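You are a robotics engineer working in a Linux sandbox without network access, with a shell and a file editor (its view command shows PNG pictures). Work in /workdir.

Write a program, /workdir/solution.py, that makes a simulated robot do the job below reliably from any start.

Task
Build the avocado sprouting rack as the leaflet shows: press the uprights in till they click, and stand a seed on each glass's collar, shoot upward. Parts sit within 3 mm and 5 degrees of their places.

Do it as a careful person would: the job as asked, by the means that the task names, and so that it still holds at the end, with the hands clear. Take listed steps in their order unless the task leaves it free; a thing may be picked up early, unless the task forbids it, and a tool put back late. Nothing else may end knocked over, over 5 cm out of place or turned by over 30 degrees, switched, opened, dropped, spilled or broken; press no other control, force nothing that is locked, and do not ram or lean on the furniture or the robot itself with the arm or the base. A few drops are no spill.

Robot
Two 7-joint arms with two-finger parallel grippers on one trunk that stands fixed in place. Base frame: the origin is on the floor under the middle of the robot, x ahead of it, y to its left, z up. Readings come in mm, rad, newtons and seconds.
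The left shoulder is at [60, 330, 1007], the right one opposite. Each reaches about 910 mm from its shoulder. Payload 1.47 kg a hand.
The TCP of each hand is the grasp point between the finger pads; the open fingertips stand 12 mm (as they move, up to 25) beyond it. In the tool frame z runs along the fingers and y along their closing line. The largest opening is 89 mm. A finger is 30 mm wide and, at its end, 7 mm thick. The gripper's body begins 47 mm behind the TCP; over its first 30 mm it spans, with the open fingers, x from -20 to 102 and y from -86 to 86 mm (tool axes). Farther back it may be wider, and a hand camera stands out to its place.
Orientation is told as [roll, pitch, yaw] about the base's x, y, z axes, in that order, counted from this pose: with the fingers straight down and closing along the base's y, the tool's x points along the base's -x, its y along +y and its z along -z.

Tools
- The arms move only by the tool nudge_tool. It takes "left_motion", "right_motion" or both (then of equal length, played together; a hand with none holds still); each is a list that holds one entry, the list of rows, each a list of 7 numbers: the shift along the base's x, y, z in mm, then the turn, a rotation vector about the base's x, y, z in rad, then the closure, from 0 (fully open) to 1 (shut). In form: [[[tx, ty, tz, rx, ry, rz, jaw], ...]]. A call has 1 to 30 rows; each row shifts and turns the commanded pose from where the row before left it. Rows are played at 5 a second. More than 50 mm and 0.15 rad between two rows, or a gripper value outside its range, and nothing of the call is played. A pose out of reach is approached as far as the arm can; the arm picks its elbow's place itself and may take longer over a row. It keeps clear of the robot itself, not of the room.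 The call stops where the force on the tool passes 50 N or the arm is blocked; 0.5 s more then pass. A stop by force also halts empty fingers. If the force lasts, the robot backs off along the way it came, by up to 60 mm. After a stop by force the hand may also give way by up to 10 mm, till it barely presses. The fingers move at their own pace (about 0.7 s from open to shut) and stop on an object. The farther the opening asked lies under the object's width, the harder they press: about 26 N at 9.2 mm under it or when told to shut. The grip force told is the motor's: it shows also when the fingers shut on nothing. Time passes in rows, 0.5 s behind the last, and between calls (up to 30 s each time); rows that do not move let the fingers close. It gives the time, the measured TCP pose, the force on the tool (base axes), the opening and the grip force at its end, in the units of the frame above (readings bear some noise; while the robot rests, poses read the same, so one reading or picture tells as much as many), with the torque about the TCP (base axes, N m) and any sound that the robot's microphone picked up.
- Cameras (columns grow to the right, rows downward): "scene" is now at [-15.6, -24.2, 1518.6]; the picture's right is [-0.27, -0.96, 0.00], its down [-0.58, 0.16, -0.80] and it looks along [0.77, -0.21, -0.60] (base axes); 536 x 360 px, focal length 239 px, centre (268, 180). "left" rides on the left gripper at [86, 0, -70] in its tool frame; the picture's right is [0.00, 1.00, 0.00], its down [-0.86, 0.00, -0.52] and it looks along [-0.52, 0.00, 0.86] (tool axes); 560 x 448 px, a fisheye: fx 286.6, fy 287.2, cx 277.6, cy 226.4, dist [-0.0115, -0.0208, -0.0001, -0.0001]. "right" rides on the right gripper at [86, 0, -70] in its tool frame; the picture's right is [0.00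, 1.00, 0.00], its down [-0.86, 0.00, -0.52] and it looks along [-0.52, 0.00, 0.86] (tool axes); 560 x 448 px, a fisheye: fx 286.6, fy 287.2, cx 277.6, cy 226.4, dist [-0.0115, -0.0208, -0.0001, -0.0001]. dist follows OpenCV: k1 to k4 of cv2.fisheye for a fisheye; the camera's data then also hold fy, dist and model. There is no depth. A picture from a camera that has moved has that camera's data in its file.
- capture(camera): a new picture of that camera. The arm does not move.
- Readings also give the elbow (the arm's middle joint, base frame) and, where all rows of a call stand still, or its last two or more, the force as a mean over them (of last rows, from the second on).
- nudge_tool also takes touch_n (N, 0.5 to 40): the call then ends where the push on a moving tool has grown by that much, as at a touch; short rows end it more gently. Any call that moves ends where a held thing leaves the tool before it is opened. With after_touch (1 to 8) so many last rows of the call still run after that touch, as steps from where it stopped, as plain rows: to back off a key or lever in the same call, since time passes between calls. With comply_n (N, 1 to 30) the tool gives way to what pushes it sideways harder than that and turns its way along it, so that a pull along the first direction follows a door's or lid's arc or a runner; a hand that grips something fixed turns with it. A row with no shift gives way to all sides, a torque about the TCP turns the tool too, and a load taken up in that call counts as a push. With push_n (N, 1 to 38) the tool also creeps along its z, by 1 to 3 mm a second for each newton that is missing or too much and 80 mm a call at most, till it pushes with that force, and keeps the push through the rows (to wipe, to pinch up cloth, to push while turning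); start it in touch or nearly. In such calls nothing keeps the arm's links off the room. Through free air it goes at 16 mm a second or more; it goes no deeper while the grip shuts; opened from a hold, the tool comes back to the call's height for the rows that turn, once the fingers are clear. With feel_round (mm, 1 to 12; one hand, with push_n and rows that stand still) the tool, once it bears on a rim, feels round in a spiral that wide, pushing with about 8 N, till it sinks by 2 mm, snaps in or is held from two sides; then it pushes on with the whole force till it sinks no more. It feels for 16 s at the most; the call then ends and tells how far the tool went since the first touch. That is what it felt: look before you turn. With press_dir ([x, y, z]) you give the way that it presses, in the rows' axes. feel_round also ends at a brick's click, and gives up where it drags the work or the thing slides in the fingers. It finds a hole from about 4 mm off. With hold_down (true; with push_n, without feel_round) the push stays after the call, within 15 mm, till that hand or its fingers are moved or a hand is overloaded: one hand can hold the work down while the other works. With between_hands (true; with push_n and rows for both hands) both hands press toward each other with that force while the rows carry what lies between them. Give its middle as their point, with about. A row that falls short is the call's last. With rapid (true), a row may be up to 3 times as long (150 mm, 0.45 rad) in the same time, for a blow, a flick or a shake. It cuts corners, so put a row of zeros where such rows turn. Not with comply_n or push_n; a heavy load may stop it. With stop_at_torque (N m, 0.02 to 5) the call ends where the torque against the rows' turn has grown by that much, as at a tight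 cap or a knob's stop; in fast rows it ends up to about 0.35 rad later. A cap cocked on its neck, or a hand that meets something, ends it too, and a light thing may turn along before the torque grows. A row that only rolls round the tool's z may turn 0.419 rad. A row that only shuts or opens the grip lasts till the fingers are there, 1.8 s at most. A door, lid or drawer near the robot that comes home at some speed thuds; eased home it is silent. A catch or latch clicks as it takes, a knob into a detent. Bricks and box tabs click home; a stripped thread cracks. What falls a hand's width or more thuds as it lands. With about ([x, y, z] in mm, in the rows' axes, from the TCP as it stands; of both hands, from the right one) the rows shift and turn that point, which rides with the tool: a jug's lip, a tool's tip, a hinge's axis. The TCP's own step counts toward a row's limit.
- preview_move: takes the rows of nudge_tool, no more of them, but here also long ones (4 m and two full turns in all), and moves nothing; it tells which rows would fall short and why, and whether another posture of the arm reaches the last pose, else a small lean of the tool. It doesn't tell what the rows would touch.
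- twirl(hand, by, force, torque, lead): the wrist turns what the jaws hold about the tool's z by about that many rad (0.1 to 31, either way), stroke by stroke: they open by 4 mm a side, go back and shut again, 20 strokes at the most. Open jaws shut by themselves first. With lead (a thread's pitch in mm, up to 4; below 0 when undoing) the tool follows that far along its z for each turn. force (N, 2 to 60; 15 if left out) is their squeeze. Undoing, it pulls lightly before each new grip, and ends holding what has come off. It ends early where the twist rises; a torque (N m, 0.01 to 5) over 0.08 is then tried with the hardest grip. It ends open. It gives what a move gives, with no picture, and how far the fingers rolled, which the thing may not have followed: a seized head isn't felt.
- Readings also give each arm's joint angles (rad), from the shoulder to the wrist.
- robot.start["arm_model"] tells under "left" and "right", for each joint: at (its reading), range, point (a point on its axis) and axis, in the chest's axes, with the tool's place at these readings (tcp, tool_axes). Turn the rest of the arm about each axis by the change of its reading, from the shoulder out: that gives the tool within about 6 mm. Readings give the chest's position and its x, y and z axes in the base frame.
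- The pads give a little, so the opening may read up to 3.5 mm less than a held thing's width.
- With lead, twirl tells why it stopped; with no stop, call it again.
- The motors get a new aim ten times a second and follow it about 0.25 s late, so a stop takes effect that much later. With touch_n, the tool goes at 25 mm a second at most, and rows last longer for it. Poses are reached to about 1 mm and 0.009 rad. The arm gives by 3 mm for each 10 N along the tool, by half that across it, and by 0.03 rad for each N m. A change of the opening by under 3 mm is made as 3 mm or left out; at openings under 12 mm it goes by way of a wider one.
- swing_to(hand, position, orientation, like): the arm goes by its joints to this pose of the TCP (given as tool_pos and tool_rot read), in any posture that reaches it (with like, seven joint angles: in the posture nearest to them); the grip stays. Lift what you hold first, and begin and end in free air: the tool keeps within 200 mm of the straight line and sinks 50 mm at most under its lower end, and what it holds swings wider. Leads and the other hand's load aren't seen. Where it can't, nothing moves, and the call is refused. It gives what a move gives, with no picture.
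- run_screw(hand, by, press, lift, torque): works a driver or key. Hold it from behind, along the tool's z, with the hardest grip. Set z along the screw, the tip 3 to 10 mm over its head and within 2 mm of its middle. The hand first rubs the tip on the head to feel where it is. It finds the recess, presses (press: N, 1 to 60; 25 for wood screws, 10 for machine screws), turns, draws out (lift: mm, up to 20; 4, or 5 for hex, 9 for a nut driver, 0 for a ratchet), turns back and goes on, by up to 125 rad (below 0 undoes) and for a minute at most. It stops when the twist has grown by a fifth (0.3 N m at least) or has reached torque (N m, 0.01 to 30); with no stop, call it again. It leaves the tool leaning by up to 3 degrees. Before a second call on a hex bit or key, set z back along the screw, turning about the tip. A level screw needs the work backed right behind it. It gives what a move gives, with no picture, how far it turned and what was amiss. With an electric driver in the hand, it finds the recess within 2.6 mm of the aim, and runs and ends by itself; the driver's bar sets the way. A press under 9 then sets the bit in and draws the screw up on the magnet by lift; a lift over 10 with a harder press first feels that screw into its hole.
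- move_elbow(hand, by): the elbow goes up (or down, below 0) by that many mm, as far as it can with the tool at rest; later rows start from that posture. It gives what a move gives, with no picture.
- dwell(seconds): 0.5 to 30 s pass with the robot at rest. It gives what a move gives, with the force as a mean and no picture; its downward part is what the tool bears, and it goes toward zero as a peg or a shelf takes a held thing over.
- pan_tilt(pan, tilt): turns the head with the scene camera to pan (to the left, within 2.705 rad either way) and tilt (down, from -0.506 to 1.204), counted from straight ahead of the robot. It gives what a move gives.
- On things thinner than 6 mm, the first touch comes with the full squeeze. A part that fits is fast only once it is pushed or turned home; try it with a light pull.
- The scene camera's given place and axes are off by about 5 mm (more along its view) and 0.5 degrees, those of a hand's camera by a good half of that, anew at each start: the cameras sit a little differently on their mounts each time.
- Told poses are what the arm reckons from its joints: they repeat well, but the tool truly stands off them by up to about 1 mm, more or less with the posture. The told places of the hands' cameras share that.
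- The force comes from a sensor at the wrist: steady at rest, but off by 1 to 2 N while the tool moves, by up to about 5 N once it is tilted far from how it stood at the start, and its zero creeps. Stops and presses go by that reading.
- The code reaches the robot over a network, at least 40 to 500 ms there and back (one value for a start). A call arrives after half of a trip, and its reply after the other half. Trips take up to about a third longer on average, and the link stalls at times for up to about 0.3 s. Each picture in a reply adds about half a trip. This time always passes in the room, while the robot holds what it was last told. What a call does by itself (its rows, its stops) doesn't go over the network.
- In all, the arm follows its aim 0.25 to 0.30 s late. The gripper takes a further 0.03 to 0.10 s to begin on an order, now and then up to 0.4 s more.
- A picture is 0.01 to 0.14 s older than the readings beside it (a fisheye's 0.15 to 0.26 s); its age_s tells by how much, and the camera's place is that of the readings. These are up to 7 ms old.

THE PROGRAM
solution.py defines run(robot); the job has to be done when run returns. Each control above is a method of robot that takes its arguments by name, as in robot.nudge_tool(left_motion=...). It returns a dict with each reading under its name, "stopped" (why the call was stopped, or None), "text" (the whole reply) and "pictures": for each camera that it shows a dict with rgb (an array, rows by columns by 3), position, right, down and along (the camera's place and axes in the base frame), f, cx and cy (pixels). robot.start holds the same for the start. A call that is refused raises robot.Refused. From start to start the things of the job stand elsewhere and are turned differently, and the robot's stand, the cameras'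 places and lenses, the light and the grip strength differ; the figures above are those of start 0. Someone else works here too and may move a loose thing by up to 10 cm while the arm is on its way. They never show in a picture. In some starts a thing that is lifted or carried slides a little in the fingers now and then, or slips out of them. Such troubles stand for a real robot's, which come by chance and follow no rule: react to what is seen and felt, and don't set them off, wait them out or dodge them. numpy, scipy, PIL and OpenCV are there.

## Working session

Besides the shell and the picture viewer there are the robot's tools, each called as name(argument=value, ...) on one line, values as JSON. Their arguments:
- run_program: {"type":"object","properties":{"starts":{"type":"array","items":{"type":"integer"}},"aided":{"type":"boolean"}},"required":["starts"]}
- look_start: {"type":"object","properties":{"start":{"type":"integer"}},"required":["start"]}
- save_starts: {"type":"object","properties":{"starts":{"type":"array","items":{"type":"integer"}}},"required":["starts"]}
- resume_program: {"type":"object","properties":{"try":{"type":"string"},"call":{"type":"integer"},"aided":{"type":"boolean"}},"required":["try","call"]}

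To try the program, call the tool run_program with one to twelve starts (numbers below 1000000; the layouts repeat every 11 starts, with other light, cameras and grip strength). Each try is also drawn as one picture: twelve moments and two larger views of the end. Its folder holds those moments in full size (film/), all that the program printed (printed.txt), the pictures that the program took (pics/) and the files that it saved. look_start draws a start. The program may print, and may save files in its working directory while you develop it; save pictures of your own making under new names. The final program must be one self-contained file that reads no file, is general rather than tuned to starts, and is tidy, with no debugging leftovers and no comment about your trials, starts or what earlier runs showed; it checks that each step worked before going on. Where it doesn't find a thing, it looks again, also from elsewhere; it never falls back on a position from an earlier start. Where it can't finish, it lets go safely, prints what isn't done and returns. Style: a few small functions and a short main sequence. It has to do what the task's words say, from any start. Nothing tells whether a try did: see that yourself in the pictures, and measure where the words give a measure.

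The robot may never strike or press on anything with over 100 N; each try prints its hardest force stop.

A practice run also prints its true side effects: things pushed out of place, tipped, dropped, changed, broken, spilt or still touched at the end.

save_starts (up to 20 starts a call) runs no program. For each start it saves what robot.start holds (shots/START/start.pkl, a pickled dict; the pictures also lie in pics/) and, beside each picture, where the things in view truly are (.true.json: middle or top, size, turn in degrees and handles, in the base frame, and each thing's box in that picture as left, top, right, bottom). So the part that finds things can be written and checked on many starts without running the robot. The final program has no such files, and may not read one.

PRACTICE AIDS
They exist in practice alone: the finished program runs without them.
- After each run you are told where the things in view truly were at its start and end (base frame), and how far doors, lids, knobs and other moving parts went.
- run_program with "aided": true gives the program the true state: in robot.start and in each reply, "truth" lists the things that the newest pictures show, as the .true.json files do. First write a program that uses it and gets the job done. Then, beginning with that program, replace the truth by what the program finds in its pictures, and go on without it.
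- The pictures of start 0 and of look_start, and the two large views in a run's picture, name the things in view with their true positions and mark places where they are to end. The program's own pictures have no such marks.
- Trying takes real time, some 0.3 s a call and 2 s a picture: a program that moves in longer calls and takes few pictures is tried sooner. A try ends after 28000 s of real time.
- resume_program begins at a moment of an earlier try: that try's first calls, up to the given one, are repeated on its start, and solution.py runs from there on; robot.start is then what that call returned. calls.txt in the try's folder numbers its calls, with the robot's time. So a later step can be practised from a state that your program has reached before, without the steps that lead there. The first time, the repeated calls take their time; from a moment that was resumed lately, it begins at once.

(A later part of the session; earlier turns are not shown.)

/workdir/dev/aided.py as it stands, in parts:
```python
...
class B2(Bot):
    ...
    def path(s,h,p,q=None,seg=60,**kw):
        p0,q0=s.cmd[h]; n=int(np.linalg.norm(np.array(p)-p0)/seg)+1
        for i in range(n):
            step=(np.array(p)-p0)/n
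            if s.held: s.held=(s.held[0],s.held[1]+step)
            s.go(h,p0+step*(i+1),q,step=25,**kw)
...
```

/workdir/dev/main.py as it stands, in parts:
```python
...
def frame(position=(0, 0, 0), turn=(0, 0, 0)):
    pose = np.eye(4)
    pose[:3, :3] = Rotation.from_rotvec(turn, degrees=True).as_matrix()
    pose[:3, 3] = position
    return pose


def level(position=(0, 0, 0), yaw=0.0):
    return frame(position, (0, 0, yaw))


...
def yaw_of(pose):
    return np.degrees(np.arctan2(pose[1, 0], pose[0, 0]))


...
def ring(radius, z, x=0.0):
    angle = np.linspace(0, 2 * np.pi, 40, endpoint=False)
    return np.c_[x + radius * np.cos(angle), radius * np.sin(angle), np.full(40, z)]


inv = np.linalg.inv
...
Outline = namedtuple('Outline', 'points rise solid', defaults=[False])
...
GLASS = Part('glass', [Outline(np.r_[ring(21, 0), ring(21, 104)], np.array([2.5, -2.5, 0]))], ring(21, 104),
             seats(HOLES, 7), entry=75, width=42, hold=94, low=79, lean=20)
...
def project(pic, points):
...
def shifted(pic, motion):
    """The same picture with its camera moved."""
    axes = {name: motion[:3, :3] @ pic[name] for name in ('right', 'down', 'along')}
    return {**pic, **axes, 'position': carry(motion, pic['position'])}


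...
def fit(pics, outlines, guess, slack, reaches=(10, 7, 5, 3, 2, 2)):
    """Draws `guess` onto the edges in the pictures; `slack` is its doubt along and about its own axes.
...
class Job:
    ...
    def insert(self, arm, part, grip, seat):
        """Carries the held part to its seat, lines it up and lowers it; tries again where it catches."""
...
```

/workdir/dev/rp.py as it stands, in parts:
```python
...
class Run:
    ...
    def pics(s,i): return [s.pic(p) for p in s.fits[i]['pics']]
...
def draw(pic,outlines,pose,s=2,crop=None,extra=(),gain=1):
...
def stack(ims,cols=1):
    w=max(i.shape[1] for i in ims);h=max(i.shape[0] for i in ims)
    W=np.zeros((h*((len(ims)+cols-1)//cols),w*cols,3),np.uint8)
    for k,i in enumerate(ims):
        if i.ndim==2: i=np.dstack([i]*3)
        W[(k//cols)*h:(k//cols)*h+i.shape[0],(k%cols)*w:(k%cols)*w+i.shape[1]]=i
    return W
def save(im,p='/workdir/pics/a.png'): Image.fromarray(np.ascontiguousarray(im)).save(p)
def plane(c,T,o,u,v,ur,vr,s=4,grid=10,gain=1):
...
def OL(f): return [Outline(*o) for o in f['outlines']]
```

View /workdir/pics/a.png

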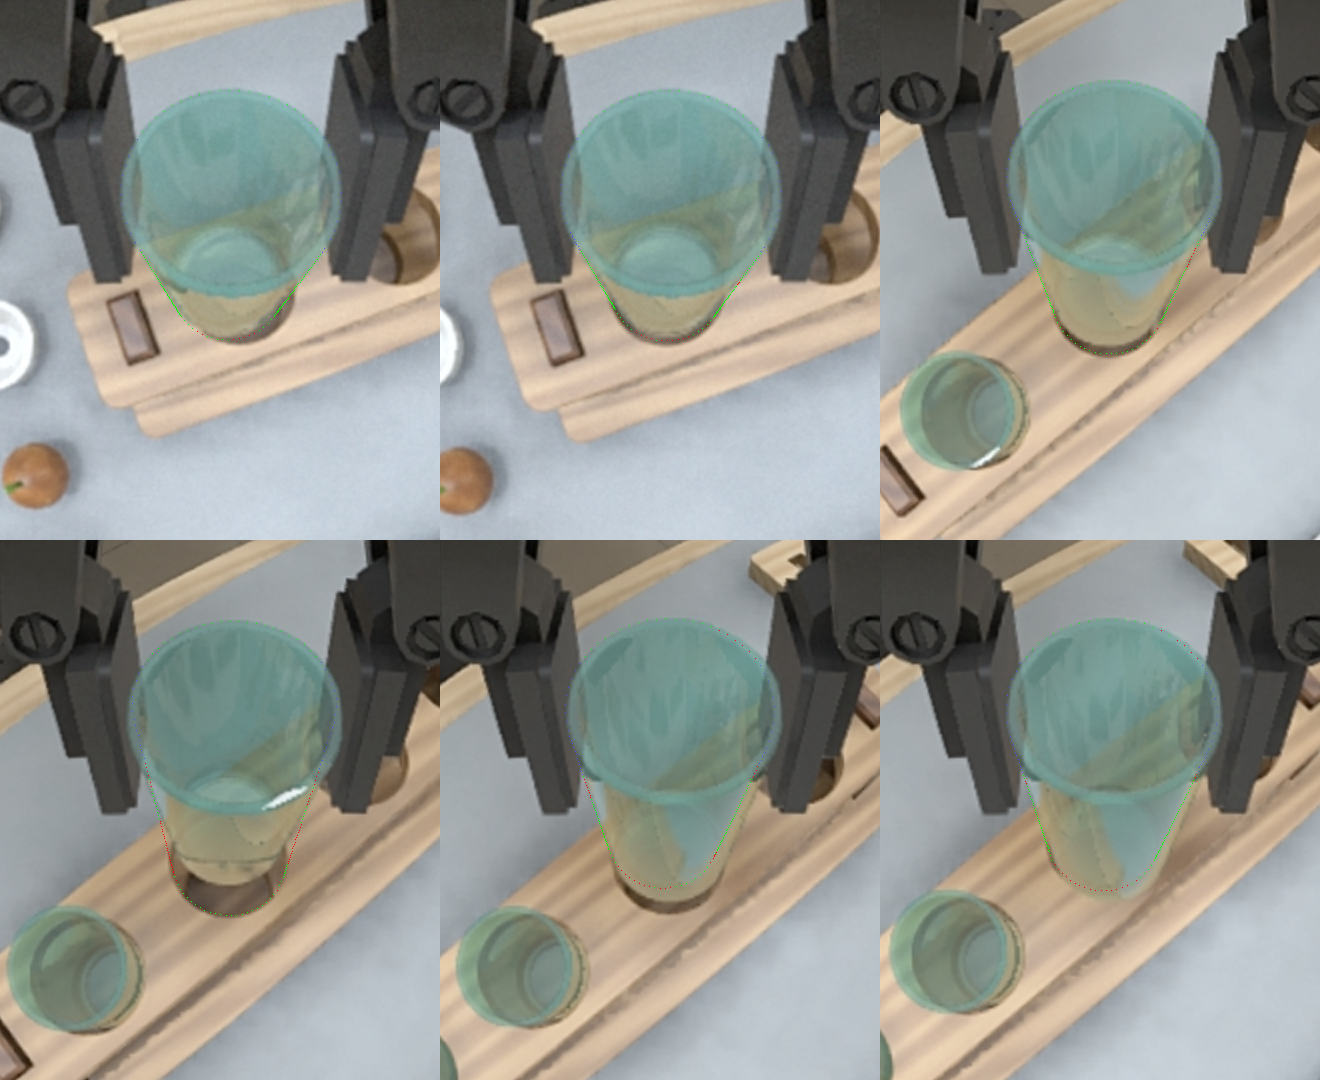

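```bash
cd /workdir && python3 - <<'E'
import sys; sys.path.insert(0,'/workdir/dev')
from rp import *
R=Run('017')
ims=[]
for i in [6,12,28]:
    f=R.fits[i]; P=R.pics(i)
    ims.append(draw(P[0],OL(f),f['result'][0],3,(210,190,350,400),gain=1.3))
    c=project(P[1],f['result'][0][:3,3]).astype(int)
    ims.append(draw(P[1],OL(f),f['result'][0],4,(c[0]-55,c[1]-100,c[0]+55,c[1]+55),gain=1.3))
save(stack(ims[0::2]+ims[1::2],3))
E
```

```text
(no output)
```

View /workdir/pics/a.png

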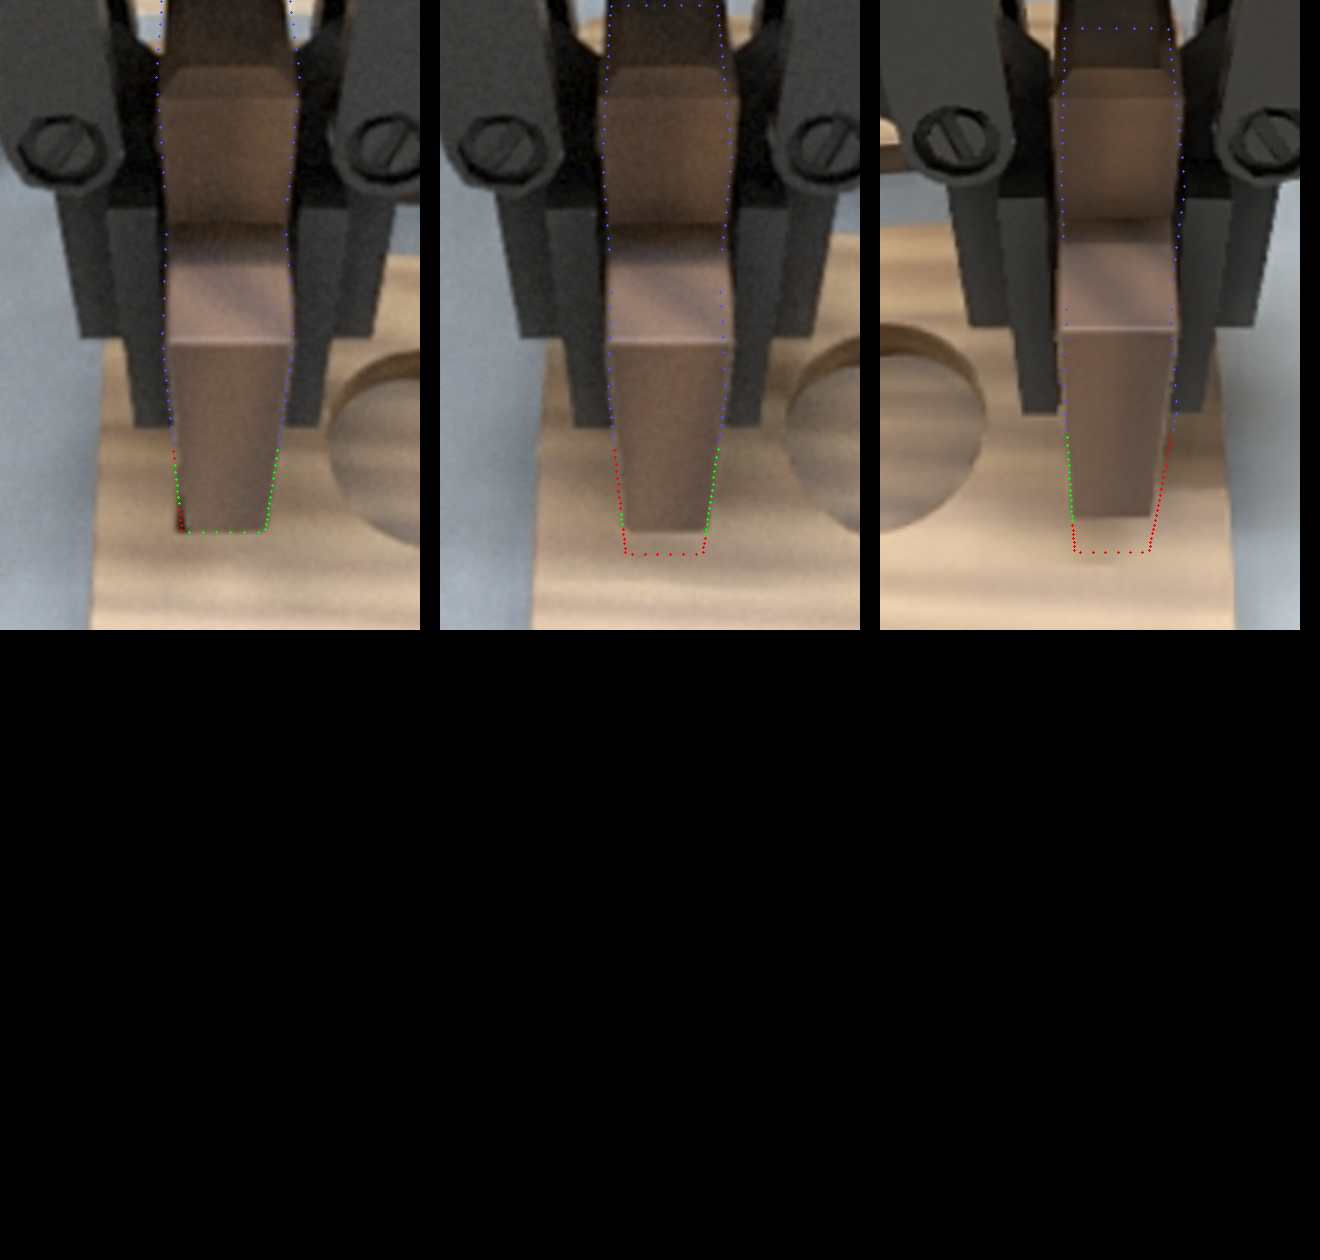

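```bash
cd /workdir && python3 - <<'E'
import sys; sys.path.insert(0,'/workdir/dev')
from rp import *
R=Run('017')
ims=[]
for i in [6,12,22,28]:
    f=R.fits[i]; P=R.pics(i)
    c=project(P[1],f['result'][0][:3,3]).astype(int); print(c)
    ims.append(draw(P[1],OL(f),f['result'][0],3,(max(0,c[0]-100),max(0,c[1]-60),c[0]+100,c[1]+130),gain=1.3))
save(stack(ims,2))
E
```

```text
[268  48]
[274  69]
[279  43]
[277  67]
```

View /workdir/pics/a.png

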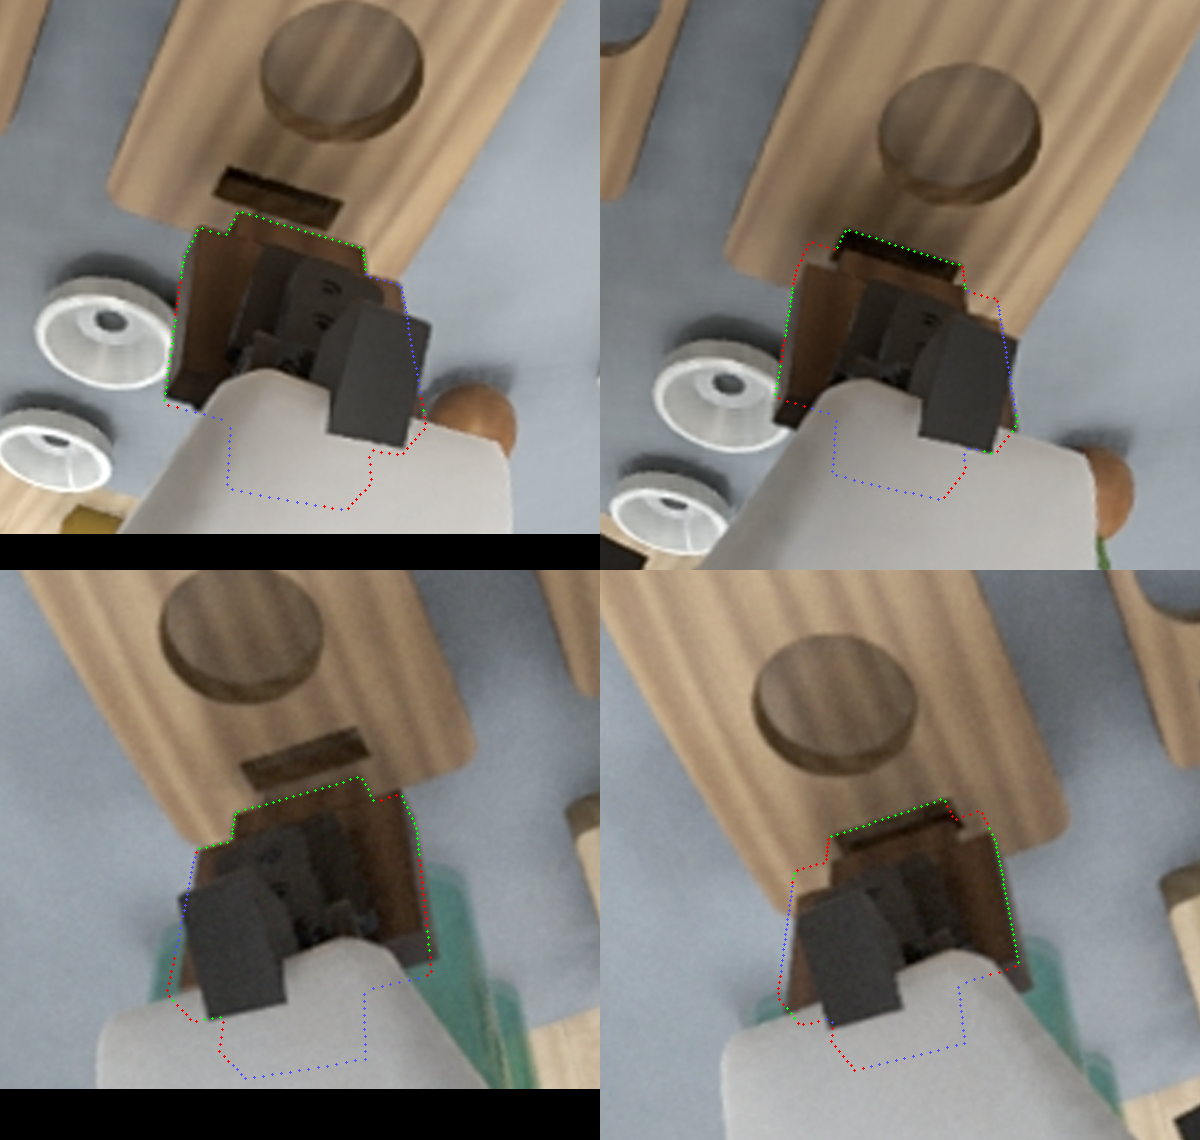

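```bash
cd /workdir && cat > /tmp/rim.py <<'E'
import sys; sys.path.insert(0,'/workdir/dev')
from rp import *
R=Run('017')
def fixm(p,d=(1.55,0,-1.4)):
    x=-0.86*p['down']-0.52*p['along']; z=-0.52*p['down']+0.86*p['along']
    return shifted(p,frame(d[0]*x+d[2]*z))
G=np.array([2.5,-2.5,0])
ims=[]
for i in [48,49,62,63,86,87]:
    f=R.fits[i]; p=fixm(R.pics(i)[0])
    t=min([t for t in f['truth'] if 'glass' in t['name']],key=lambda t:np.linalg.norm(t['centre'][:2]-f['result'][0][:2,3]))
    T=level(np.array(t['centre'])-(0,0,52),yaw_of(f['guess']))
    out=[]
    for ol in ([Outline(ring(21,104),G)],[Outline(ring(21,104),G),Outline(ring(19,104),-G)],GLASS.outlines,GLASS.outlines+[Outline(ring(21,104),G)]):
        r,sh=fit([p],ol,T,(4,4,4,.1,.1,.01),(5,3,2,2)); out.append(f'{(inv(T)@r)[:3,3]} {sh:.2f}')
    print(i,*out)
    ims.append(plane(p,T,(0,0,104),(0,-1,0),(1,0,0),(-28,28),(-28,32),7,grid=0,gain=1.2))
    im=ims[-1]
    for r in (19,21):
        for a in np.linspace(0,6.283,40): cv2.circle(im,(int((28+r*np.cos(a))*7),int((28+r*np.sin(a))*7)),1,(255,0,0),-1)
save(stack(ims,3))
E
python3 /tmp/rim.py
```

```text
48 [-0.8  0.7 -0.5] 0.98 [-1.   0.7 -1. ] 0.86 [-0.9  0.9 -0.8] 0.76 [-0.8  0.8 -0.6] 0.82
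49 [-0.9  0.5 -0.2] 0.98 [-1.1  0.5 -0.6] 0.85 [-1.1  0.7 -0.5] 0.91 [-1.   0.7 -0.4] 0.93
62 [-0.5  0.8  0.1] 1.00 [-0.6  0.8 -0.2] 0.92 [-0.2  1.   0.3] 0.98 [-0.3  1.   0.2] 0.98
63 [-0.6  0.4  0.4] 1.00 [-0.7  0.4  0.2] 0.90 [-0.3  0.5  0.6] 0.94 [-0.3  0.5  0.5] 0.95
86 [-0.4  0.2 -0.2] 1.00 [-0.6  0.2 -0.6] 0.87 [0.1 0.4 0.4] 0.99 [-0.1  0.3  0.1] 0.99
87 [-0.7  0.1 -0.4] 0.98 [-0.8  0.1 -0.5] 0.84 [-0.4  0.3 -0. ] 1.00 [-0.4  0.3 -0.1] 0.99
```

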